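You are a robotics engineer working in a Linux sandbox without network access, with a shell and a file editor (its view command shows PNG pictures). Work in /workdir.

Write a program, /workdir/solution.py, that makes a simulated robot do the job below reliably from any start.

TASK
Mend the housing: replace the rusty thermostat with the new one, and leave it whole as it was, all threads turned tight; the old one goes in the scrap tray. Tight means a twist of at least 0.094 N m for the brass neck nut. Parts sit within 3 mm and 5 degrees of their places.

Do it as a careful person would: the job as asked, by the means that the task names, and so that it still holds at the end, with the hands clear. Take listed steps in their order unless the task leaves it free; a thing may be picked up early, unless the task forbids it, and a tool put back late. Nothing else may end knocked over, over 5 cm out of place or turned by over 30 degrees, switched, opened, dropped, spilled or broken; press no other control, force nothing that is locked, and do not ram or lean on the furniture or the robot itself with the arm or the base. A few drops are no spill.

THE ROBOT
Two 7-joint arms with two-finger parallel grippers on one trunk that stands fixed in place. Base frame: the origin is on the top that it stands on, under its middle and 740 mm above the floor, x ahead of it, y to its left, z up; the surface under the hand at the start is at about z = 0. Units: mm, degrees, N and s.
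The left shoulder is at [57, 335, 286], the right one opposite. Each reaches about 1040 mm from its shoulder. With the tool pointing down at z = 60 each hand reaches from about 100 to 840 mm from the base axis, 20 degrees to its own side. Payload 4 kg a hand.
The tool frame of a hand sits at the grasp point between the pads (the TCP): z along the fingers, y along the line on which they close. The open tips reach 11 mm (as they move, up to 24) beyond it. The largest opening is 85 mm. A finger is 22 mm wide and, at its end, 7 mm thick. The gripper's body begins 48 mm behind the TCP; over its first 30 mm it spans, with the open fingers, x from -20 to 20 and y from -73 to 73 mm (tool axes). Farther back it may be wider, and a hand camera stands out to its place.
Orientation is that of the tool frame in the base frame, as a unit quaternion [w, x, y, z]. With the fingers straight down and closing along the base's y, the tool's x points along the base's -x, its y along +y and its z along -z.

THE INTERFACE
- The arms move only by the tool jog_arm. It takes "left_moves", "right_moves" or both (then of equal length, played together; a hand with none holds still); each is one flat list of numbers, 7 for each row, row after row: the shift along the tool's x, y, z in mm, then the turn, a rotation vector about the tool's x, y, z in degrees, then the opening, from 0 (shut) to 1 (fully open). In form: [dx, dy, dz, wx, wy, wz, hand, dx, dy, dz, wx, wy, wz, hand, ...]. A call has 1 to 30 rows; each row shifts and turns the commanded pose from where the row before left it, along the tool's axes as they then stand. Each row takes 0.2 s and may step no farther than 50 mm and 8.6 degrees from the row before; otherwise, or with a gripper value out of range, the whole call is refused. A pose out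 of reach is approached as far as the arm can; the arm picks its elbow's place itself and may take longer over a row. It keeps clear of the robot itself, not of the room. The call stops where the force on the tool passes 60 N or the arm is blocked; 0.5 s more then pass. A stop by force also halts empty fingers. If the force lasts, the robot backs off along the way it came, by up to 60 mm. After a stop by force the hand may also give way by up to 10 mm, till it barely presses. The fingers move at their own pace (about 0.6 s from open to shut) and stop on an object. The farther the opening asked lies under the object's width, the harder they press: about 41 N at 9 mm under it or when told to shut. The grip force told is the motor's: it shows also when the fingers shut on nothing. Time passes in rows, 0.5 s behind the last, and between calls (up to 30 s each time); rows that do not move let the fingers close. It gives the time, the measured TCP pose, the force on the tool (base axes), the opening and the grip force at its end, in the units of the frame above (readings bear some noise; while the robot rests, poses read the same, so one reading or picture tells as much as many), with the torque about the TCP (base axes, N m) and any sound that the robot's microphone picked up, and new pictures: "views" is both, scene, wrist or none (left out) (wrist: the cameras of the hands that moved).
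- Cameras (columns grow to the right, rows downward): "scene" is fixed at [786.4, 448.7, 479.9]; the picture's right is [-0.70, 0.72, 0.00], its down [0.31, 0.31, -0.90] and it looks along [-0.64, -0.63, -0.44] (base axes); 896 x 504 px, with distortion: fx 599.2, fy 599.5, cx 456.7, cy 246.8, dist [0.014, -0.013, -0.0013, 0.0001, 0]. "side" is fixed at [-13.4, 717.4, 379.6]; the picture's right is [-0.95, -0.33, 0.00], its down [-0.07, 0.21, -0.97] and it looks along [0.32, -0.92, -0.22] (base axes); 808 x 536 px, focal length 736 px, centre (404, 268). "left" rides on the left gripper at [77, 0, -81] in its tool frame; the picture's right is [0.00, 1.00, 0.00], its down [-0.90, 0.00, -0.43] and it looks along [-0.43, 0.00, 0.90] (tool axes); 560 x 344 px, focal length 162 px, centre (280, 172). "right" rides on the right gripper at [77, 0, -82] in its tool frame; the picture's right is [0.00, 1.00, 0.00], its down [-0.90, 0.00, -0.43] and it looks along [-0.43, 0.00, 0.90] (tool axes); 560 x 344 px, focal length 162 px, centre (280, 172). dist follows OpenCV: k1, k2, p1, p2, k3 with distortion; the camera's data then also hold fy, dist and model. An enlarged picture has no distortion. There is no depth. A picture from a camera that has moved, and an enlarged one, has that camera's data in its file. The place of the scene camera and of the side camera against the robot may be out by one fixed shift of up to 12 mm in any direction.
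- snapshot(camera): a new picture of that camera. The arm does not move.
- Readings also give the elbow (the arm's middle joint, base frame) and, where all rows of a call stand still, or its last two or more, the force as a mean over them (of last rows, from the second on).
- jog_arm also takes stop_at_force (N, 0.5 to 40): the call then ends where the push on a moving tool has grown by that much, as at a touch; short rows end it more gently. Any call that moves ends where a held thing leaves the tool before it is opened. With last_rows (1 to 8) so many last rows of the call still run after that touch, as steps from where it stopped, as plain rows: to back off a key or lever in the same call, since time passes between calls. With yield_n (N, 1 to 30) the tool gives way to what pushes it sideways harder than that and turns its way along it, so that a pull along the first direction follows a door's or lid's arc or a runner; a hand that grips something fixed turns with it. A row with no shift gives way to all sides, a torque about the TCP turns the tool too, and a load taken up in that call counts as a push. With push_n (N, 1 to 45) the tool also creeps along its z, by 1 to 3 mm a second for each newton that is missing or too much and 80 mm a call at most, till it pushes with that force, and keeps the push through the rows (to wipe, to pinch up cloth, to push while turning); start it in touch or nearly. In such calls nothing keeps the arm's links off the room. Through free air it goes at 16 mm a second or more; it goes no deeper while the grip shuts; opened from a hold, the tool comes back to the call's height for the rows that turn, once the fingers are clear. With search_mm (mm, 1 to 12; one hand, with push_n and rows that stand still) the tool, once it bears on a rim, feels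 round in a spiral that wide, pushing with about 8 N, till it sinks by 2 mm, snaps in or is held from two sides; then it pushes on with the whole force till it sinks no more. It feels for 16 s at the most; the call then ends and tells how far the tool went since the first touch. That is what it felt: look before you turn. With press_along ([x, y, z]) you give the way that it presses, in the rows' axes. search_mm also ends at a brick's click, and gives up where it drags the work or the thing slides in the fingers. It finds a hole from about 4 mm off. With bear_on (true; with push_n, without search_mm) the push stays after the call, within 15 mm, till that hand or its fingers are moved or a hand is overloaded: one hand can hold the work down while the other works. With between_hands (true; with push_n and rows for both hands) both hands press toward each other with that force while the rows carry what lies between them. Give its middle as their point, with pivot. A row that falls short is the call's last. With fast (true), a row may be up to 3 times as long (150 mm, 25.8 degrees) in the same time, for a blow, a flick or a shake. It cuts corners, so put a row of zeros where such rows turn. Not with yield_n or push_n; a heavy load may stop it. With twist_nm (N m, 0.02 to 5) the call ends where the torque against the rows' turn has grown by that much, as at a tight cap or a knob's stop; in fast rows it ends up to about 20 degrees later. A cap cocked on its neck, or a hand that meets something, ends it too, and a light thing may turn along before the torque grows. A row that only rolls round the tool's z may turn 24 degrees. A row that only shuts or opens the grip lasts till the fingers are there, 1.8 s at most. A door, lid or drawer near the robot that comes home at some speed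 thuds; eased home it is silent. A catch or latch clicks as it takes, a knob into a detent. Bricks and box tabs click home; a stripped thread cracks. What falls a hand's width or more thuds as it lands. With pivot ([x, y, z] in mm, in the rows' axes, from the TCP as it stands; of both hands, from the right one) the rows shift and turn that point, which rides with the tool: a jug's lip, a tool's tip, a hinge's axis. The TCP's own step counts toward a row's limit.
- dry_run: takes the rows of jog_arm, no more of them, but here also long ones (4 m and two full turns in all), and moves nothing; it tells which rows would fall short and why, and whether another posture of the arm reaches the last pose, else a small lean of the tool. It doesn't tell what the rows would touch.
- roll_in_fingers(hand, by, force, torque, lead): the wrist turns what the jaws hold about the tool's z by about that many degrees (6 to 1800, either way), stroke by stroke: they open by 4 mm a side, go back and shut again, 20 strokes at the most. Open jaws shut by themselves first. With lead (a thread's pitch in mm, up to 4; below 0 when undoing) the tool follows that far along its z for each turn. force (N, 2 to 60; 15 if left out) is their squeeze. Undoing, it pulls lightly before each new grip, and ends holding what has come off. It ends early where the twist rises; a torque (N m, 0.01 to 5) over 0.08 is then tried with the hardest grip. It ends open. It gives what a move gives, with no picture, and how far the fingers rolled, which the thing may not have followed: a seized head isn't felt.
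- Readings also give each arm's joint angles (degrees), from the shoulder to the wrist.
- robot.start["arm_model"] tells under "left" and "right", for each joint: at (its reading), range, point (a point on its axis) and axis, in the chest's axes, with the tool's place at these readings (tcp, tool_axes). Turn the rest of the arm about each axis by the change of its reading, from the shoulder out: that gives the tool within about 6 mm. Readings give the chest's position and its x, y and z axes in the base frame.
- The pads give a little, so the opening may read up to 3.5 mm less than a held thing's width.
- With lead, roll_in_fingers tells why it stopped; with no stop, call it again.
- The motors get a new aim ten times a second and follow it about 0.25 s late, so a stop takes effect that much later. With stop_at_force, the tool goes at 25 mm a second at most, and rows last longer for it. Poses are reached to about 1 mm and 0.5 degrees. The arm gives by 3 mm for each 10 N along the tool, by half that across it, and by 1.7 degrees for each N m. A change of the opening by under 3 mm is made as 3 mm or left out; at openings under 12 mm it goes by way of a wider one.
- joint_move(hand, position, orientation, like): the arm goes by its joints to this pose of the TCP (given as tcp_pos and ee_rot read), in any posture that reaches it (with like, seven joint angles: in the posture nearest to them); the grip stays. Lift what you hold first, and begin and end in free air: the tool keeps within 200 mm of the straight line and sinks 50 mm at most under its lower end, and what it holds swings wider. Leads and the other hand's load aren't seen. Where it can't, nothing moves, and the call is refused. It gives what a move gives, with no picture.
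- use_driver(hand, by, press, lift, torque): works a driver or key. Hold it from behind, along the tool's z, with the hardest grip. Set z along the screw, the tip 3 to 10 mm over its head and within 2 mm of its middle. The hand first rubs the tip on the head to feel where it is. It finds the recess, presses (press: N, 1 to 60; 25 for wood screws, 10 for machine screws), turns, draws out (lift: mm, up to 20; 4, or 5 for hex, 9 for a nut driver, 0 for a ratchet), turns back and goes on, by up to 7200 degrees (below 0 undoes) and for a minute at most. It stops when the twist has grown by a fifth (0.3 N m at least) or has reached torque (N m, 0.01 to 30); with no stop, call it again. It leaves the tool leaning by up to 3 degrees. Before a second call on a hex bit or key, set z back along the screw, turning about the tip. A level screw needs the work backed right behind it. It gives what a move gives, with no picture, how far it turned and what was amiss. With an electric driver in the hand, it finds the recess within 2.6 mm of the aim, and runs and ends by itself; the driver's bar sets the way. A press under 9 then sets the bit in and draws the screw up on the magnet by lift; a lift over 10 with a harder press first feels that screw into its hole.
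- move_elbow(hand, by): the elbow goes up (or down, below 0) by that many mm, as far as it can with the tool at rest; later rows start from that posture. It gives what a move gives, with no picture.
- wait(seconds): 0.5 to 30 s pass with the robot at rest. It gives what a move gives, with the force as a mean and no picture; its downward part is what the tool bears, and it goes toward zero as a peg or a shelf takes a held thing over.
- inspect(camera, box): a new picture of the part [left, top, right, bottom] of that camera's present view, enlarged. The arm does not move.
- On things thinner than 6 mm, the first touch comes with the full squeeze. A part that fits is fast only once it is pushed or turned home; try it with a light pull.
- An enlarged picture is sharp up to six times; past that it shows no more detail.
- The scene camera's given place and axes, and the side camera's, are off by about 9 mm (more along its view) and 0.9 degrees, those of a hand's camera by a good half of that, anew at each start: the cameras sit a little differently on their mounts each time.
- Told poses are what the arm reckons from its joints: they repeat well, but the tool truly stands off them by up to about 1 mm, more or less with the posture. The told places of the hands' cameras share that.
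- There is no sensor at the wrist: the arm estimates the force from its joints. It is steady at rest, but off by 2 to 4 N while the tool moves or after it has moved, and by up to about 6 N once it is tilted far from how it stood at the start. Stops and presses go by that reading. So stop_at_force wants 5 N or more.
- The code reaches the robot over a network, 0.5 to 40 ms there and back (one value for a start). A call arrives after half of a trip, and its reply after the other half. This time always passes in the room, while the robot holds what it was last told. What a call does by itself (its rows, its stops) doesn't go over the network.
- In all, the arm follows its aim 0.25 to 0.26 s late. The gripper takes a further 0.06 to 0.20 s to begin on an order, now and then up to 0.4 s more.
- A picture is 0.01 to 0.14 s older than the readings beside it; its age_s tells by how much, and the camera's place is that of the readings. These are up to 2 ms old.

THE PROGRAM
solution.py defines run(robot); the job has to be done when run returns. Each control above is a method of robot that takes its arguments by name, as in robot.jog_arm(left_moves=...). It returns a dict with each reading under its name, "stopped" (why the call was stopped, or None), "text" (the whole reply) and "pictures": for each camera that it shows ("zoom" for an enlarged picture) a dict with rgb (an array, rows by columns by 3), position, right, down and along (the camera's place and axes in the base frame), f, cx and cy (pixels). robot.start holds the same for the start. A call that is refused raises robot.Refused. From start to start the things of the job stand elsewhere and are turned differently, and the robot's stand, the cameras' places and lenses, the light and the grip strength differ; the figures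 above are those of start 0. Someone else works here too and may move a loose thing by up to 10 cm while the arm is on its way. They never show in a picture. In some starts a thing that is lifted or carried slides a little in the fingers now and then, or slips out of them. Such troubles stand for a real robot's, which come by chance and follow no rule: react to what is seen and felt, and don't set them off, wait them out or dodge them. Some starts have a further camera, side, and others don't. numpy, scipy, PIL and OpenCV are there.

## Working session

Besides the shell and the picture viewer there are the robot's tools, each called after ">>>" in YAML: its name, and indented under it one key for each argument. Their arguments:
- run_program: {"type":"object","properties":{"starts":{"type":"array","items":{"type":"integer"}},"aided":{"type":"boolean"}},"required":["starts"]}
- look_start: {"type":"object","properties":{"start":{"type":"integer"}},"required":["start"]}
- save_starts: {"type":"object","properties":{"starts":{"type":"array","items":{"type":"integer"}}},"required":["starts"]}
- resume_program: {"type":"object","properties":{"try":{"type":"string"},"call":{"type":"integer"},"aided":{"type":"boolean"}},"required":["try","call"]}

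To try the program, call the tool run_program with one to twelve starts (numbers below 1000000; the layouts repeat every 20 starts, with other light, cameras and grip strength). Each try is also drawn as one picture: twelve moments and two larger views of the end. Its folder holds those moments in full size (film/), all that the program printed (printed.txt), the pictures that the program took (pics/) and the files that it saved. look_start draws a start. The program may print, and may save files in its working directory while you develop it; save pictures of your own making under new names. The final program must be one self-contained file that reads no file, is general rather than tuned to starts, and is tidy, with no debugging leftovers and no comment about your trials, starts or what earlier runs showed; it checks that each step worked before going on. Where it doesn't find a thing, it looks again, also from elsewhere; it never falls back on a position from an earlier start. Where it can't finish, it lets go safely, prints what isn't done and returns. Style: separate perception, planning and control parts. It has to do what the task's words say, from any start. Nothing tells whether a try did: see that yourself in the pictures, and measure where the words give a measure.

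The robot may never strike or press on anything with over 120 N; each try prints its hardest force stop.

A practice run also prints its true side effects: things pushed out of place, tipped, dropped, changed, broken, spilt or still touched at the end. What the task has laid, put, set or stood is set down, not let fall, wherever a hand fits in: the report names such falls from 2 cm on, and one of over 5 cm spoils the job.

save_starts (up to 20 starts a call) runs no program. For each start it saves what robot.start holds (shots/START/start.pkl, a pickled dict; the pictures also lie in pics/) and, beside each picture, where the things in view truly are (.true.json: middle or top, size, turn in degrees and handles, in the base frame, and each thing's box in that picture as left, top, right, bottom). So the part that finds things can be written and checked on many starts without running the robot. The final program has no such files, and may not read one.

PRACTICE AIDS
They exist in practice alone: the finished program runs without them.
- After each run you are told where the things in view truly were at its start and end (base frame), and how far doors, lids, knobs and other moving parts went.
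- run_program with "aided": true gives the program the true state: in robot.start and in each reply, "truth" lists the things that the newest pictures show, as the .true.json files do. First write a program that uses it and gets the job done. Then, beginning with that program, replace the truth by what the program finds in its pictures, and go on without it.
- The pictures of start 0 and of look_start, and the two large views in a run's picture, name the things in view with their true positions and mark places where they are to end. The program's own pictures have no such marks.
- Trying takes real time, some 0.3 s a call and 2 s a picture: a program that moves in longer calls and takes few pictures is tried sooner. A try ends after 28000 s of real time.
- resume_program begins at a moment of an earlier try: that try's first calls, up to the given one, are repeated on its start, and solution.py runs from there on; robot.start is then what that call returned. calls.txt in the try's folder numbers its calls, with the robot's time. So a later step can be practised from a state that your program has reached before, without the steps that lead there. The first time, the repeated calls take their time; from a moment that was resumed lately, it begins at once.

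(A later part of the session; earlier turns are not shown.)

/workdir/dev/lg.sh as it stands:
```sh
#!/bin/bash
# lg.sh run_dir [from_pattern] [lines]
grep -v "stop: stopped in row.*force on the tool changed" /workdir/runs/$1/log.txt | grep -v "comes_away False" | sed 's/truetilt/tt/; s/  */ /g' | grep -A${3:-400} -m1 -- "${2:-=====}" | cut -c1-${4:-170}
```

```bash
cd /workdir && dev/lg.sh 019_start105 "screw the first nut on" 26 | tail -17 | grep -v "joints\|NOTE"; echo; dev/lg.sh 019_start117 "take the outlet neck off" 24 | tail -17| grep -v "joints\|NOTE"; echo;  dev/lg.sh 019_start117 "screw the first nut on" 14| grep -v "joints\|NOTE"; echo; dev/lg.sh 019_start106 "calib" 16| grep -v "joints\|NOTE"
```

```text
[425s c192] v51 held brass neck nut ok q0.93 [584.5 -33.2 102.7] yaw 125.2 tilt 0.1 d[-0. -0. -0.] err [ 0.5 -0.2 -0.3] 0.2 tt 0
[425s c192] held step [-0. 0. -0. 0.1 -0.1 0. ] [-0.1 0. 19.5]
[428s c194] creep short 8.5 l [584.9 -33. 109. ] yaw 155.2 off [ 0.5 0. -0. ] gap 12.8 j [38 55 9 56 -8 70 -6]
[428s c194] lower high 0.5
!! While trying to screw the first nut on: the nut does not follow the fingers
[445s c201] creep short 0.0 l [584.2 -32.7 167.7] yaw 125.4 off [-0.1 0.2 -0. ] gap 26.8 j [ 28 53 -18 51 14 78 13]
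[447s c202] go l [583.4 -33. 136.6] yaw 155.4 off [-0.5 0. 0.1] gap 23.6 j [ 30 54 -11 54 9 73 -15]
[447s c203] v52 see water housing ok q0.90 [529.6 -33.2 0.2] yaw 0.0 tilt 0.0 d[ 0.3 -0.2 0.2] err [-0.4 -0.2 -0.3] 0.0 tt 0
[447s c204] v53 stud brass neck nut ok q0.86 [584.4 -33.1 88.8] yaw 18.3 tilt 0.0 d[-0.2 0.1 7.1] err [-0.6 -0.1 0.8] 0.3 tt 0
[450s c206] creep short 0.0 l [584.6 -33. 108.3] yaw 168.3 off [ 0.1 0.1 -0. ] gap 23.6 j [ 31 55 -8 56 7 69 -27]
[451s c207] jaws 0 gap 12.8 force 28.4
[535s c219] strokes (-1, 27) l [584.6 -33.3 102.1] yaw 125.2 off [ 0.1 -0.2 -0.4] gap 13.1 j [ 20 61 -39 55 35 74 2]
[589s c272] turn_home l [584.9 -33.5 101.9] yaw 137.8 off [ 0.4 -0.4 0.4] gap 13.7 j [ 21 60 -36 55 32 73 -9] at -18 z 101.54
[590s c273] jaws 24 gap 23.6 force 0.1
[591s c274] ===== screw the second nut on

[331s c127] held step [ 0. 0.1 -0.1 0. -0. 0. ] [-0.1 -0. 33.1]
[335s c128] go l [364.9 -24.2 80.3] yaw -0.3 off [0.2 0.5 0.1] gap 47.7 j [ 54 37 7 100 -6 43 136]
[335s c129] v29 held outlet neck ok q0.57 [360.9 -24.2 46.6] yaw -91.5 tilt 8.1 d[-4.1 -0.1 -0.6] err [-2.2 1.6 4.7] -0.5 tt 10
[335s c129] held step [ 0.1 -4.1 -0.6 -8.1 -0. -1.3] [ 4. -0.1 33.7]
[338s c131] creep short 14.7 l [363.9 -24.9 62.7] yaw 1.2 off [-0. 0.1 0. ] gap 47.7 j [ 62 37 13 107 -2 32 129]
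[338s c131] lower high 6.7
!! While trying to take the outlet neck off: the outlet neck did not touch down where it should
[340s c132] creep short 0.0 l [363.7 -25. 87.9] yaw 1.2 off [-0.2 0. 0.2] gap 47.7 j [ 62 34 13 106 -2 36 128]
[344s c133] go l [309.3 20.6 340.5] yaw 0.0 off [-0.2 0.4 0.3] gap 47.7 j [ 61 12 13 87 -3 81 132]
[352s c136] go l [259.3 184.8 81.6] yaw 91.1 off [-0.3 0.2 0.4] gap 47.7 j [ 57 22 18 136 -1 28 50]
[352s c137] v31 held outlet neck ok q0.61 [258.9 188. 42.6] yaw 0.1 tilt 3.3 d[-0.4 2.5 -5.1] err [-0.9 2.3 -0. ] -0.9 tt 1
[352s c137] held step [-0.4 2.5 -5.1 -3.2 0.2 0.1] [ 2.2 0.2 39.1]
[356s c139] creep short 8.5 l [260.1 179.2 61.3] yaw 91.2 off [-0. -0.5 -0. ] gap 47.4 j [ 60 27 18 135 0 27 45]
[356s c139] lower high 0.5
[357s c140] jaws 67 gap 67.2 force 0.0
[358s c142] v32 see outlet neck ok q0.73 [259.4 183.4 22. ] yaw 0.9 tilt 0.2 d[-0.5 -1.3 -0.5] err [-0.6 -0. -0.5] -0.1 tt 0
[358s c142] ===== put the rusty thermostat in the scrap tray

[423s c190] ===== screw the first nut on
[426s c191] go l [ 213.4 -130.3 83.7] yaw 29.9 off [-0.4 0. -0.2] gap 24.0 j [67 39 -7 96 6 46 74]
[426s c192] v50 see brass neck nut ok q0.95 [ 214. -129.9 19. ] yaw -0.1 tilt 0.3 d[-0.1 0.1 0.2] err [-0. 0.1 0. ] -0.1 tt 0
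[429s c194] creep short 0.0 l [ 213.7 -129.9 37.8] yaw 29.9 off [-0.2 0.1 -0.7] gap 24.0 j [68 44 -5 98 6 39 73]
[430s c195] jaws 0 gap 0.0 force 21.3
!! While trying to screw the first nut on: the fingers did not close well on the first nut
[434s c197] creep short 0.0 l [ 213.8 -130. 98.7] yaw 29.9 off [-0. 0. 0.2] gap 12.2 j [67 37 -7 96 6 47 73]
[436s c198] go l [ 213.9 -130. 83.8] yaw 29.9 off [ 0.1 0.1 -0.1] gap 24.0 j [67 39 -7 96 6 45 73]
[436s c199] v51 see brass neck nut NONE q0.00 [ 213.3 -130.6 19. ] yaw 23.9 tilt 0.3 d[-0.7 -0.7 0. ] err [34.3 88.4 0. ] -26.1 tt 0
[436s c201] v53 see brass neck nut ok q0.90 [ 179.1 -219.1 18.3] yaw -9.9 tilt 1.5 d[-0.1 0.6 -0.2] err [ 0.1 -0.1 -0.7] 0.1 tt 0
[438s c202] go l [ 178.4 -217.8 83.3] yaw 20.2 off [-0.1 -0.2 -0.4] gap 24.0 j [73 46 -8 81 8 52 76]
[438s c203] v54 see brass neck nut ok q0.97 [ 179. -219.1 18.9] yaw -10.3 tilt 0.4 d[-0.1 -0. 0.6] err [ 0. -0.1 -0.1] -0.3 tt 0
[441s c205] creep short 0.0 l [ 179.1 -218.7 37.5] yaw 19.7 off [ 0.1 0.3 -0.9] gap 24.0 j [73 51 -8 81 9 48 76]
[442s c206] jaws 0 gap 12.8 force 25.9
[444s c207] creep short 0.0 l [ 179.8 -218.9 68.4] yaw 19.7 off [ 0.7 0.1 -0. ] gap 12.8 j [72 48 -9 80 8 52 76]

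[36s c23] calib [-0.7 -2.8 13.2 0.5 0.1 0.2] [267.3 19.9 0. ] -89.72 errors [0.12, 0.19, 0.1, 0.18, 0.09, 0.11, 0.15] fingers False
[36s c24] v10 fingers q0.92 [-0.5 0.4 1.2 0. 0.2 0.1]
[36s c24] calib [-1.1 -2.2 13.1 0.6 0.2 0.2] [267.2 19.9 0. ] -89.76 errors [0.19, 0.2, 0.09, 0.23, 0.11, 0.15, 0.18] fingers True
[42s c25] go l [360.3 19.7 339.7] yaw 0.3 off [ 0. -0.4 -0.2] gap 14.4 j [ 49 16 4 81 -1 83 135]
[42s c28] v13 see scrap tray ok q0.81 [ 390.2 -183.8 13. ] yaw -89.5 tilt 1.3 d[ 1. 25.8 1. ] err [0.1 0.9 1. ] 0.5 tt 0
[42s c30] v15 see new thermostat NONE q0.22 [408. 230.2 34.7] yaw 68.4 tilt 0.5 d[-5.4 -2.4 -0.3] err [ -7. -32.8 -1.3] -55.6 tt 7
[42s c31] v16 see new thermostat NONE q0.17 [ 227.9 -249.9 35.1] yaw 75.3 tilt 2.9 d[-19.5 16.3 0.1] err [-187.1 -512.9 -0.9] -48.7 tt 7
[42s c32] v17 see new thermostat NONE q0.26 [ 323.7 -244.8 35. ] yaw 90.0 tilt 1.0 d[20.3 19.1 -0. ] err [ -91.3 -507.8 -1. ] -34.0 tt 7
[42s c33] v18 see new thermostat NONE q0.17 [225.2 291.4 34.8] yaw 1.8 tilt 1.4 d[-19.9 -14.5 -0.2] err [-189.8 28.4 -1.2] 57.8 tt 7
[42s c34] v19 see new thermostat NONE q0.22 [ 389.9 -249. 35.4] yaw -115.5 tilt 2.2 d[-5.5 14.5 0.4] err [ -25.1 -512. -0.6] -59.5 tt 7
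[46s c35] go l [359.7 20.8 340.9] yaw 0.5 off [-0.3 0.3 0.5] gap 14.4 j [ 49 16 4 81 -1 83 135]
[46s c37] v21 see new thermostat NONE q0.25 [407.1 232.6 35.1] yaw -77.4 tilt 2.2 d[-8.3 2. 0.1] err [ -7.9 -30.4 -0.9] -21.4 tt 7
[46s c38] v22 see new thermostat NONE q0.16 [ 250.6 -251.2 34.9] yaw 0.2 tilt 1.8 d[-2.8 14.9 -0.1] err [-164.4 -514.2 -1.1] 56.2 tt 7
[46s c39] v23 see new thermostat NONE q0.24 [ 322.5 -244.2 34.9] yaw 89.7 tilt 3.1 d[21.1 19.7 -0.1] err [ -92.5 -507.2 -1.1] -34.3 tt 7
[46s c40] v24 see new thermostat NONE q0.18 [219.8 291.2 34.8] yaw 48.7 tilt 0.6 d[-21.3 -14.6 -0.2] err [-195.2 28.2 -1.2] -75.3 tt 7
[46s c41] v25 see new thermostat NONE q0.24 [ 386. -247.4 35. ] yaw 86.9 tilt 1.5 d[-15.5 16.1 -0. ] err [ -29. -510.4 -1. ] -37.1 tt 7
[53s c42] go l [340.1 210.7 279.9] yaw -180.0 off [ 0.4 0.3 -0. ] gap 14.4 j [ 43 2 21 110 -1 68 -22]
```

```bash
cd /workdir; wc -l src/*.py; cat src/a_geometry.py src/b_things.py
```

```text
  101 src/a_geometry.py
  155 src/b_things.py
  188 src/c_engine.py
   80 src/d_find.py
  176 src/e_plan.py
  165 src/f_hand.py
  273 src/g_worker.py
  207 src/h_job.py
 1345 total
"""Mend the water housing: swap the rusty thermostat for the new one.

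Millimetres, degrees and newtons throughout.  The parts are: geometry, what is
known about the things, perception, planning, control, and the job itself.
"""
import itertools

import cv2
import numpy as np
from scipy.spatial import cKDTree
from scipy.spatial.transform import Rotation

# ---------------------------------------------------------------- geometry


def rotation(vector):
    return Rotation.from_rotvec(np.array(vector, float), degrees=True).as_matrix()


def wrap(angle, middle=0.0, period=360.0):
    """The equivalent of an angle that lies nearest to middle."""
    return (angle - middle + period / 2) % period - period / 2 + middle


def bearing(vector):
    return float(np.degrees(np.arctan2(vector[1], vector[0])))


def length(vector):
    return float(np.linalg.norm(vector))


class Pose:
    """A place and an orientation; @ chains poses and carries points."""

    def __init__(self, p=(0, 0, 0), R=np.eye(3)):
        self.p, self.R = np.array(p, float), np.array(R, float)

    @classmethod
    def level(cls, p, yaw=0.0):
        return cls(p, rotation([0, 0, yaw]))

    @classmethod
    def turn(cls, vector):
        return cls(R=rotation(vector))

    def __matmul__(self, other):
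        if isinstance(other, Pose):
            return Pose(self.p + self.R @ other.p, self.R @ other.R)
        return self.p + np.asarray(other, float) @ self.R.T

    def inverse(self):
        return Pose(-self.p @ self.R, self.R.T)

    def nudged(self, step):
        """Shifted along and turned about its own axes."""
        return self @ Pose(step[:3], rotation(step[3:]))

    def step_to(self, other):
        """The step that nudges this pose into the other."""
        rest = self.inverse() @ other
        return np.r_[rest.p, Rotation.from_matrix(rest.R).as_rotvec(degrees=True)]

    def moved(self, shift):
        return Pose(self.p + shift, self.R)

    def raised(self, rise):
        return self.moved([0, 0, rise])

    @property
    def yaw(self):
        """Heading, read off the y axis, so that a tool pointing down has one too."""
        return wrap(bearing(self.R[:, 1]) - 90)

    @property
    def tilt(self):
        return float(np.degrees(np.arccos(np.clip(self.R[2, 2], -1, 1))))


def pointing_down(p, yaw):
    return Pose.level(p, yaw) @ Pose.turn([0, 180, 0])


def span(half, step):
    count = int(np.ceil(half / step))
    return np.arange(-count, count + 1) * step


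def circle(radius, z, centre=(0, 0), count=32, start=0.0, sweep=360.0):
    angles = np.radians(start + sweep * (np.arange(count) + 0.5) / count)
    return np.c_[centre[0] + radius * np.cos(angles), centre[1] + radius * np.sin(angles),
                 np.full(count, float(z))]


def rectangle(half_x, half_y, z, centre=(0, 0)):
    return np.array([[centre[0] + sx * half_x, centre[1] + sy * half_y, z]
                     for sx, sy in ((-1, -1), (1, -1), (1, 1), (-1, 1))], float)


def box(xs, ys, zs):
    return np.array(list(itertools.product(xs, ys, zs)), float)
# ---------------------------------------------------------------- the things

# Colour cues: weights on log red, green and blue that give more inside an edge than outside.
ANY = (0, 0, 0)
LIGHT = (1 / 3, 1 / 3, 1 / 3)
DARK = (-1 / 3, -1 / 3, -1 / 3)
BLUE = (-0.5, 0, 0.5)
RED = (0.6, -0.6, 0)
BRASS = (0, 0.6, -0.6)

CAMERA = Pose([77, 0, -81.8], rotation([0, -25.46, 0]) @ rotation([0, 0, 90]))
CHECK_GAP = 25.5

# Measures in the housing's frame: its origin is on the table, the studs lie along x, the spout leans to y.
BOARD_TOP, PLATE_TOP = 12.0, 23.0
BOARD = Pose([0, 73, 0])
STUDS = (55, -55)
THERMOSTAT_SEAT, NECK_SEAT = 59.5, 75.0
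NUT_SEAT, THREAD_START, PITCH = 81.5, 89.0, 1.25
TIGHT = 0.094


def along(corners, count, closed=True):
    """Evenly spaced points of a polygon, and its direction at each."""
    corners = np.vstack([corners, corners[:1]]) if closed else np.asarray(corners, float)
    sides = np.diff(corners, axis=0)
    lengths = np.linalg.norm(sides, axis=1) + 1e-9
    ends = np.cumsum(lengths)
    at = (np.arange(count) + 0.5) / count * ends[-1]
    side = np.searchsorted(ends, at)
    ways = sides[side] / lengths[side, None]
    return corners[side + 1] - ways * (ends[side] - at)[:, None], ways


class Rim:
    """The edge of a face, anticlockwise seen from the side that it faces."""

    def __init__(self, corners, cue, count, facing=(0, 0, 1), closed=True):
        self.points, self.ways = along(corners, count, closed)
        self.cue, self.facing = cue, np.array(facing, float)

    def sample(self, eye):
        sight = eye - self.points
        shown = sight @ self.facing > 0.15 * np.linalg.norm(sight, axis=1)
        return self.points[shown], self.ways[shown]


class Outline:
    """The outline of a convex solid, which depends on where it is seen from."""

    def __init__(self, corners, cue, count):
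        self.corners, self.cue, self.count = np.vstack(corners), cue, count

    def sample(self, eye):
        sight = self.corners - eye
        ahead = sight.mean(0) / length(sight.mean(0))
        side = np.cross(ahead, np.eye(3)[np.argmin(abs(ahead))])
        side /= length(side)
        flat = sight @ np.c_[side, np.cross(side, ahead)] / np.maximum(sight @ ahead, 1.0)[:, None]
        order = cv2.convexHull(1000 * flat.astype(np.float32), returnPoints=False)[:, 0]
        return along(self.corners[order], self.count)


def rounded(half_x, half_y, radius, z):
    return np.vstack([circle(radius, z, corner[:2], 6, 180 + 90 * i, 90)
                      for i, corner in enumerate(rectangle(half_x - radius, half_y - radius, z))])


def tip_reach(gap):
    """How far the finger tips stand beyond the grasp point."""
    return 24.5 - 13.5 * (gap / 85) ** 2


def finger_solids(gap):
    """Boxes in the tool's frame that cover what the hand's own camera sees of the hand."""
    tip, half = tip_reach(gap), gap / 2
    solids = [box((-21, 21), (-73, 73), (-78, -46))]
    for side in (-1, 1):
        solids.append(box((-11.5, 11.5), (side * (half - 0.2), side * (half + 8.5)), (tip - 40, tip + 0.8)))
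        solids.append(box((-14, 14), (side * (half + 4), side * (half + 17)), (tip - 45, tip - 7)))
        solids.append(np.vstack([box((-20, 20), (side * half, side * (half + 28)), [tip - 36]),
                                 box((-20, 20), (side * 5, side * 75), [-60])]))
    return solids


class Thing:
    """A kind of thing: how it looks, the room that it takes, and how it is held.

    tint bounds its log(red / green) and log(green / blue) against those of the board.
    Its origin stands foot above what it rests on.  It is gripped across its own x,
    with the grasp point grip above its origin, and is width wide there.
    """

    def __init__(self, edges, bulk=(), tint=None, size=0, period=360, foot=0, grip=0, width=0):
        self.edges, self.tint, self.size, self.period = edges, tint, size, period
        self.bulk = np.vstack([np.zeros((0, 3)), *bulk])
        self.foot, self.grip, self.width = foot, grip, width
        self.opening = width + 10 + size / 15

    def holds(self):
        """The poses of the tool, in the thing's frame, in which it can be gripped."""
        return [pointing_down([0, 0, self.grip], 90 + turn) for turn in range(0, 360, min(self.period, 180))]


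def flange(z):
    points = np.vstack([circle(37, z, count=48)] + [circle(12, z, (x, 0), 24) for x in STUDS])
    return points[cv2.convexHull(points[:, :2].astype(np.float32), returnPoints=False)[:, 0]]


def bridge_edges():
    """The sides of the two legs that carry a thermostat's bridge."""
    return [Rim([[k * x, k * y, z] for x, y, z in line], ANY, 8, (0, 0.93 * k, 0.38), False)
            for k in (1, -1) for line in ([(6, 9, 22.1), (6, 14.8, 7.9)], [(-6, 14.8, 7.9), (-6, 9, 22.1)])]


def finger_edges(side):
    """The face of one finger that its camera sees, at an opening of CHECK_GAP."""
    lines = [((14.4, 17), (14.4, -13.4), LIGHT, 14), ((15.4, -13.4), (18.4, -13.4), ANY, 6),
             ((19.4, -13.4), (19.4, 10), LIGHT, 12), ((18.9, 20.4), (13.9, 20.4), ANY, 8),
             ((22.4, 12), (19.9, 12), DARK, 5), ((24.9, -5), (24.9, 6), DARK, 6)]
    return [Rim([[11, side * y, z] for y, z in (a, b)][::side], cue, count, (1, 0, 0), False)
            for a, b, cue, count in lines]


def thermostat(tint):
    return Thing([Outline([circle(26.9, 2.8), circle(26.9, 4.4)], DARK, 60), Rim(circle(23.8, 4.8), LIGHT, 50),
                  Rim(circle(17, 4.8), ANY, 24), Rim(rectangle(6, 9, 22.1), ANY, 40),
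                  Rim(circle(1.9, 22.6), ANY, 14), *bridge_edges()],
                 [circle(27, 4, count=16), circle(12, -23, count=8), rectangle(6, 9, 23)],
                 tint, size=54, period=180, foot=23, grip=35.5, width=12.2)


FINGERS = Thing(finger_edges(1) + finger_edges(-1))
HOUSING = Thing([Outline([rounded(100, 70, 8.5, z) for z in (BOARD_TOP, PLATE_TOP)], BLUE, 200),
                 Rim(rectangle(55.05, 7.1, 24.4, (0, -57.9)), LIGHT, 60)],
                [box(span(100, 20), span(70, 14), [PLATE_TOP]), along(flange(65), 36)[0], circle(20, 65, count=8),
                 box(STUDS, [0], [75, 85]), box([-85, -70], [-12, 0, 12], [55])],
                tint=((-1, -0.13), (-1.5, -0.32)), size=200, foot=-BOARD_TOP)
TRAY = Thing([Outline([rectangle(64.8, 54.6, z) for z in (0, 28)], RED, 120),
              Rim(rectangle(61.8, 51.6, 28), ANY, 60)],
             [along(rectangle(63, 53, 28), 48)[0]], tint=((0.22, 2), (-1, -0.12)), size=130, period=180)
NUT = Thing([Outline([circle(7.5, z, count=6) for z in (-5.3, 5.3)]
                     + [circle(6.26, z, count=18) for z in (-6.55, 6.55)], BRASS, 60),
             Rim(circle(6.26, 6.55), ANY, 30), Rim(circle(4.24, 6.55), DARK, 30)],
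            [circle(7.5, z, count=6) for z in (-6.5, 6.5)],
            tint=((-0.12, 0.4), (0.2, 3)), size=16, period=60, foot=6.5, grip=19.5, width=12.8)
MOUTH = Pose([0, 25.2, 63.9], rotation([-35.2, 0, 0]))
NECK = Thing([Rim(flange(-0.8), ANY, 120), *[Rim(circle(4.5, 0, (x, 0)), DARK, 16) for x in STUDS],
              Outline([circle(25, 0), circle(25, 20)], ANY, 30), Rim(MOUTH @ circle(13.6, 0), DARK, 30, MOUTH.R[:, 2]),
              Outline([MOUTH @ circle(r, z) for r, z in ((16.5, 0), (18.4, -3.2), (18.4, -6))], ANY, 44)],
             [along(flange(z), 36)[0] for z in (0, -10)] + [circle(25, 24, count=16)]
             + [MOUTH @ circle(18, z, count=16) for z in (-2, -20)],
             tint=((-0.3, -0.04), (-0.5, -0.17)), size=134, foot=10, grip=33, width=48.3)
NEW_THERMOSTAT = thermostat(((-0.12, 0.4), (0.2, 3)))
OLD_THERMOSTAT = thermostat(((0.11, 0.28), (-0.17, 0.05)))
```

```bash
cd /workdir; cat src/c_engine.py src/d_find.py
```

```text
# ---------------------------------------------------------------- perception

SURE, SURE_HELD = 0.52, 0.45    # share of a thing's edges that must show for it to count as seen
USUAL_WOOD = np.array([0.13, 0.26])


class View:
    """A picture from a hand's camera, with the pose that it was taken from."""

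    def __init__(self, picture, tool, mount, gap):
        self.rgb = cv2.GaussianBlur(picture["rgb"].astype(np.float32), (0, 0), 0.7)
        self.log = np.log(self.rgb + 8)
        self.f = picture["f"]
        self.centre = np.array([picture["cx"], picture["cy"]]) - 0.5
        self.tool, self.camera = tool, tool @ mount
        self.clear = np.ones(self.rgb.shape[:2], np.uint8)
        for solid in finger_solids(gap):
            self.hide(solid)

    def hide(self, solid):
        """Notes that a convex solid, given in the tool's frame, covers part of the picture."""
        corners = np.round(self.project(self.tool @ solid)).astype(np.int32)
        cv2.fillConvexPoly(self.clear, cv2.convexHull(corners), 0)

    def project(self, points):
        seen = self.camera.inverse() @ points
        return self.centre + self.f * seen[..., :2] / np.maximum(seen[..., 2:], 1.0)

    def rays(self, pixels):
        flat = (np.asarray(pixels, float) - self.centre) / self.f
        return np.concatenate([flat, np.ones_like(flat[..., :1])], -1) @ self.camera.R.T

    def on_level(self, pixels, z):
        rays = self.rays(pixels)
        return self.camera.p + rays * (z - self.camera.p[2]) / np.minimum(rays[..., 2:], -0.05)

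    @staticmethod
    def read(image, pixels, smooth=cv2.INTER_LINEAR):
        pixels = pixels.astype(np.float32)
        return cv2.remap(image, pixels[..., 0], pixels[..., 1], smooth)

    def shows(self, pixels):
        """Which pixels lie in the picture and are not covered by the fingers."""
        size = np.array(self.clear.shape[::-1])
        within = ((pixels > 4) & (pixels < size - 5)).all(-1)
        return within & (self.read(self.clear, pixels, cv2.INTER_NEAREST) > 0)


class Trace:
    """The edges that a thing in a given pose should show in one view."""

    def __init__(self, thing, pose, view):
        self.view = view
        eye = pose.inverse() @ view.camera.p
        parts = [(*edge.sample(eye), edge.cue) for edge in thing.edges]
        self.points = np.vstack([points for points, _, _ in parts])
        self.cues = np.vstack([np.tile(cue, (len(points), 1)) for points, _, cue in parts])
        ahead = self.points + 0.1 * np.vstack([ways for _, ways, _ in parts])
        self.pixels = view.project(pose @ self.points)
        along = view.project(pose @ ahead) - self.pixels
        along /= np.linalg.norm(along, axis=1, keepdims=True) + 1e-9
        self.outward = np.c_[-along[:, 1], along[:, 0]]
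        self.scale = view.f / max((view.camera.inverse() @ pose.p)[2], 30.0)
        self.visible = view.shows(self.pixels[None])[0]

    def contrast(self, change, axis):
        """How far a change of log colour across each edge point is the expected one."""
        cues = np.expand_dims(self.cues, axis)
        either = np.linalg.norm(change, axis=-1) / np.sqrt(3)
        return np.where(cues.any(-1), np.maximum((change * cues).sum(-1), 0), either)

    def agreement(self, pose, shifts, grain, blurred):
        """A rough score for each of many shifts of the pose."""
        view = self.view
        pixels = view.project((pose @ self.points)[None] + shifts[:, None])
        across = self.outward * max(0.7 * grain * self.scale, 1.0)
        change = view.read(blurred, pixels - across) - view.read(blurred, pixels + across)
        found = self.contrast(change, 0)
        shown = view.shows(pixels - across) & view.shows(pixels + across)
        return (shown * found / (found + 0.2)).sum(1) / np.maximum(shown.sum(1), 0.4 * len(self.points))

    def seek(self, reach):
        """For each edge point, how far outward the nearest fitting edge lies, and a weight."""
        reach = max(reach * self.scale, 2.0)
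        offsets = np.arange(-np.ceil(reach) - 2, np.ceil(reach) + 2.1, 0.5)
        pixels = self.pixels[:, None] + self.outward[:, None] * offsets[:, None]
        colour = self.view.read(self.view.rgb, pixels)
        slope = np.linalg.norm(colour[:, 2:] - colour[:, :-2], axis=-1)
        before, here, after = slope[:, 1:-3], slope[:, 2:-2], slope[:, 3:-1]
        log = np.log(colour + 8)
        found = self.contrast(log[:, :-6] - log[:, 6:], 1)
        shown = self.view.shows(pixels)
        found *= (here >= before) & (here >= after) & (here > 2.0) & shown[:, :-6] & shown[:, 6:]
        offsets = offsets[3:-3]
        rows = np.arange(len(found))
        best = np.argmax(found / (found + 0.15) * (1 - 0.5 * (offsets / (reach + 1)) ** 2), axis=1)
        a, b, c = before[rows, best], here[rows, best], after[rows, best]
        exact = offsets[best] + np.clip(0.25 * (a - c) / np.minimum(a - 2 * b + c, -1e-6), -0.3, 0.3)
        return exact, self.visible * np.clip(found[rows, best] / 0.08 - 0.3, 0, 1)


def fit(thing, pose, views, spread, reaches):
    """Draws a pose onto the thing's edges; spread says how far each freedom may go.

    Returns the pose, and the share of its visible edges that the pictures bear out.
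    """
    spread = np.maximum(np.array(spread, float), 1e-4)
    start, x = pose, np.zeros(6)
    for reach in reaches:
        misses, weights, slopes = [], [], []
        for view in views:
            trace = Trace(thing, pose, view)
            found, weight = trace.seek(reach)
            shifted = [view.project(start.nudged(x + 0.01 * unit) @ trace.points) for unit in np.eye(6)]
            slopes.append(((shifted - trace.pixels) * trace.outward).sum(-1).T / 0.01 / trace.scale)
            misses.append(found / trace.scale)
            weights.append(weight)
        miss, weight, slope = np.concatenate(misses), np.concatenate(weights), np.vstack(slopes)
        step, fine = np.zeros(6), max(0.6 / trace.scale, 0.15, reach / 8)
        for width in np.geomspace(max(reach / 1.5, fine), fine, 8):
            trust = weight / (1 + ((miss - slope @ step) / width) ** 2) ** 2 / (3 * width) ** 2
            step = np.linalg.solve(slope.T @ (slope * trust[:, None]) + np.diag(spread ** -2),
                                   slope.T @ (trust * miss) - x / spread ** 2)
        x = x + step
        pose = start.nudged(x)
    return pose, support(thing, pose, views)


def support(thing, pose, views):
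    hits = shown = whole = 0
    for view in views:
        trace = Trace(thing, pose, view)
        near = max(0.35, 1.0 / trace.scale)
        found, weight = trace.seek(near)
        hits += (weight * np.exp(-(found / trace.scale / near) ** 4)).sum()
        shown += trace.visible.sum()
        whole += len(found)
    return hits / max(shown, 0.35 * whole, 1)


def match(thing, guesses, shifts, grain, views, spread, tries=5):
    """Tries each guess at each shift, fits the likeliest and returns the best fit."""
    blurred, ranked = {}, []
    for guess in guesses:
        scores = 0
        for view in views:
            trace = Trace(thing, guess, view)
            if view not in blurred:
                blurred[view] = cv2.GaussianBlur(view.log, (0, 0), max(0.35 * grain * trace.scale, 0.5))
            scores = scores + trace.agreement(guess, shifts, grain, blurred[view])
        ranked.append((scores.max(), guess.moved(shifts[scores.argmax()])))
    ranked.sort(key=lambda entry: -entry[0])
    reaches = [*np.geomspace(1.5 * grain, 0.5, 6), 0.4]
    return max((fit(thing, pose, views, spread, reaches) for _, pose in ranked[:tries]),
               key=lambda result: result[1])


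def calibrate(sightings, fingers=None):
    """The camera's mount, the housing's pose and the error left in each view.

    Each sighting is a view and the pose fitted in it alone: of the housing, or of the fingers.
    """
    plate, pads = rectangle(70, 50, PLATE_TOP), box([11], [0], [-12, 18])
    first = Pose.level([*sightings[0][1].p[:2], 0], sightings[0][1].yaw)
    spread = np.array([6, 6, 8, 1, 1, 1, 50, 50, 10.0])

    def solved(x):
        return CAMERA.nudged(x[:6]), first.nudged([x[6], x[7], 0, 0, 0, x[8]])

    def miss(view, pose, due_pose, marks, mount):
        seen = view.camera.inverse() @ pose @ marks
        due = (view.tool @ mount).inverse() @ due_pose @ marks
        return (due[:, :2] - seen[:, :2] * due[:, 2:] / seen[:, 2:]).ravel()

    def misses(x):
        mount, housing = solved(x)
        parts = [miss(view, pose, housing, plate, mount) for view, pose in sightings]
        if fingers:
            parts.append(4 * miss(*fingers, fingers[0].tool, pads, mount))
        return np.concatenate(parts + [0.5 * x / spread])

    x = np.zeros(9)
    for _ in range(5):
        now = misses(x)
        slope = np.array([misses(x + 0.01 * unit) - now for unit in np.eye(9)]).T / 0.01
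        x -= np.linalg.lstsq(slope, now, rcond=None)[0]
    errors = np.sqrt((misses(x)[:8 * len(sightings)].reshape(-1, 8) ** 2).mean(1))
    return (*solved(x), errors)


def recognise(thing, guess, views, loose, turn=180, rise=2.0, tilt=4.0, sure=SURE):
    """The thing's pose, if it shows within loose mm and turn degrees of the guess; else None."""
    finest = max(thing.size / 60, 0.7)
    best = fit(thing, guess, views, [2, 2, rise, tilt, tilt, 3], [3, 2, 1.4, 1, 0.7, 0.5, 0.4])
    for reach, grain in ((loose, max(loose / 7, finest)), (finest, finest)):
        turns = span(min(turn, thing.period / 2), min(np.degrees(5 * grain / thing.size), 12))
        guesses = [guess @ Pose.level((0, 0, 0), angle) for angle in turns]
        shifts = box(span(reach, grain), span(reach, grain), [0])
        found = match(thing, guesses, shifts, grain, views, [2 * grain, 2 * grain, rise, tilt, tilt, 10])
        best = found if found[1] > best[1] + 0.02 else best
        guess = best[0]
    return best[0] if best[1] > sure else None


def recognise_on_stud(seat, view):
    """The pose of a nut anywhere on the thread above its seat; else None."""
    guesses = [seat @ Pose.level((0, 0, 0), angle) for angle in span(30, 10)]
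    shifts = box(span(1.4, 0.7), span(1.4, 0.7), np.arange(0, THREAD_START - NUT_SEAT + 1, 0.7))
    pose, _ = match(NUT, guesses, shifts, 0.7, [view], [1, 1, 2, 1, 1, 10])
    upright = Pose.level([*seat.p[:2], pose.p[2]], pose.yaw)
    pose, quality = fit(NUT, upright, [view], [0.4, 0.4, 2, 0.5, 0.5, 3], [2, 1.4, 1, 0.7, 0.5, 0.4])
    return pose if quality > SURE else None


def recognise_fingers(view):
    """The tool's pose as the look of its own fingers tells it; else None."""
    view.clear[:] = 1
    shifts = box([0], span(3, 0.5), span(4, 0.5)) @ view.tool.R.T
    pose, quality = match(FINGERS, [view.tool], shifts, 0.5, [view], [1, 1, 1, 0.5, 0.5, 0.5])
    return pose if quality > 0.75 else None


def recognise_held(thing, held, view):
    """The pose of a thing in the tool's frame: as last known, unless the view speaks against that."""
    guess = view.tool @ held
    pose, quality = fit(thing, guess, [view], [0.6, 1.5, 0.4, 1, 0.5, 1], [2, 1.4, 1, 0.7, 0.5, 0.4])
    guesses = [guess @ Pose.turn([pitch, 0, 0]) for pitch in span(18, 6)]
    shifts = box([0], span(8, 1), span(8, 1)) @ guess.R.T
    slid, slid_quality = match(thing, guesses, shifts, 1.0, [view], [0.6, 2, 2, 6, 0.5, 2])
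    if slid_quality > quality + 0.06:
        pose, quality = slid, slid_quality
    return view.tool.inverse() @ pose if quality > SURE_HELD else None


class Chart:
    """A view redrawn as if from straight above, on the level and along the axes of a frame."""

    STEP = 2.0

    def __init__(self, view, frame, half_x, half_y):
        xs, ys = span(half_x, self.STEP), span(half_y, self.STEP)
        self.points = (frame @ box(xs, ys, [0])).reshape(len(xs), len(ys), 3)
        self.pixels = view.project(self.points)
        self.shown = view.shows(self.pixels)
        self.log = view.read(view.log, self.pixels)
        self.tint = self.log[..., :2] - self.log[..., 1:]

    def blurred(self, image, width):
        return cv2.GaussianBlur(image.astype(np.float32), (0, 0), width / self.STEP)

    def patches(self, thing, wood):
        """The pixels at which something of the thing's colour and size shows, likeliest first."""
        low, high = np.transpose(thing.tint) + wood
        mask = self.shown & ((self.tint > low) & (self.tint < high)).all(-1)
        score = self.blurred(mask, thing.size / 3) - self.blurred(mask, thing.size / 1.3)
        around = np.ones([int(thing.size / 2 / self.STEP) * 2 + 1] * 2, np.uint8)
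        peaks = (score == cv2.dilate(score, around)) & (score > 0.04) & self.shown
        return self.pixels[peaks][np.argsort(-score[peaks])]

    def commonest_tint(self):
        return np.median(self.tint[self.shown], axis=0)

    def clutter(self, wood):
        """The points that are not seen to be bare wood."""
        tinted = (abs(self.tint - wood) > [0.1, 0.16]).any(-1)
        brightness = self.log.mean(-1)
        edged = abs(brightness - self.blurred(brightness, 5)) > 0.12
        return self.points[self.blurred(tinted | edged | ~self.shown, 2) > 0.5]
```

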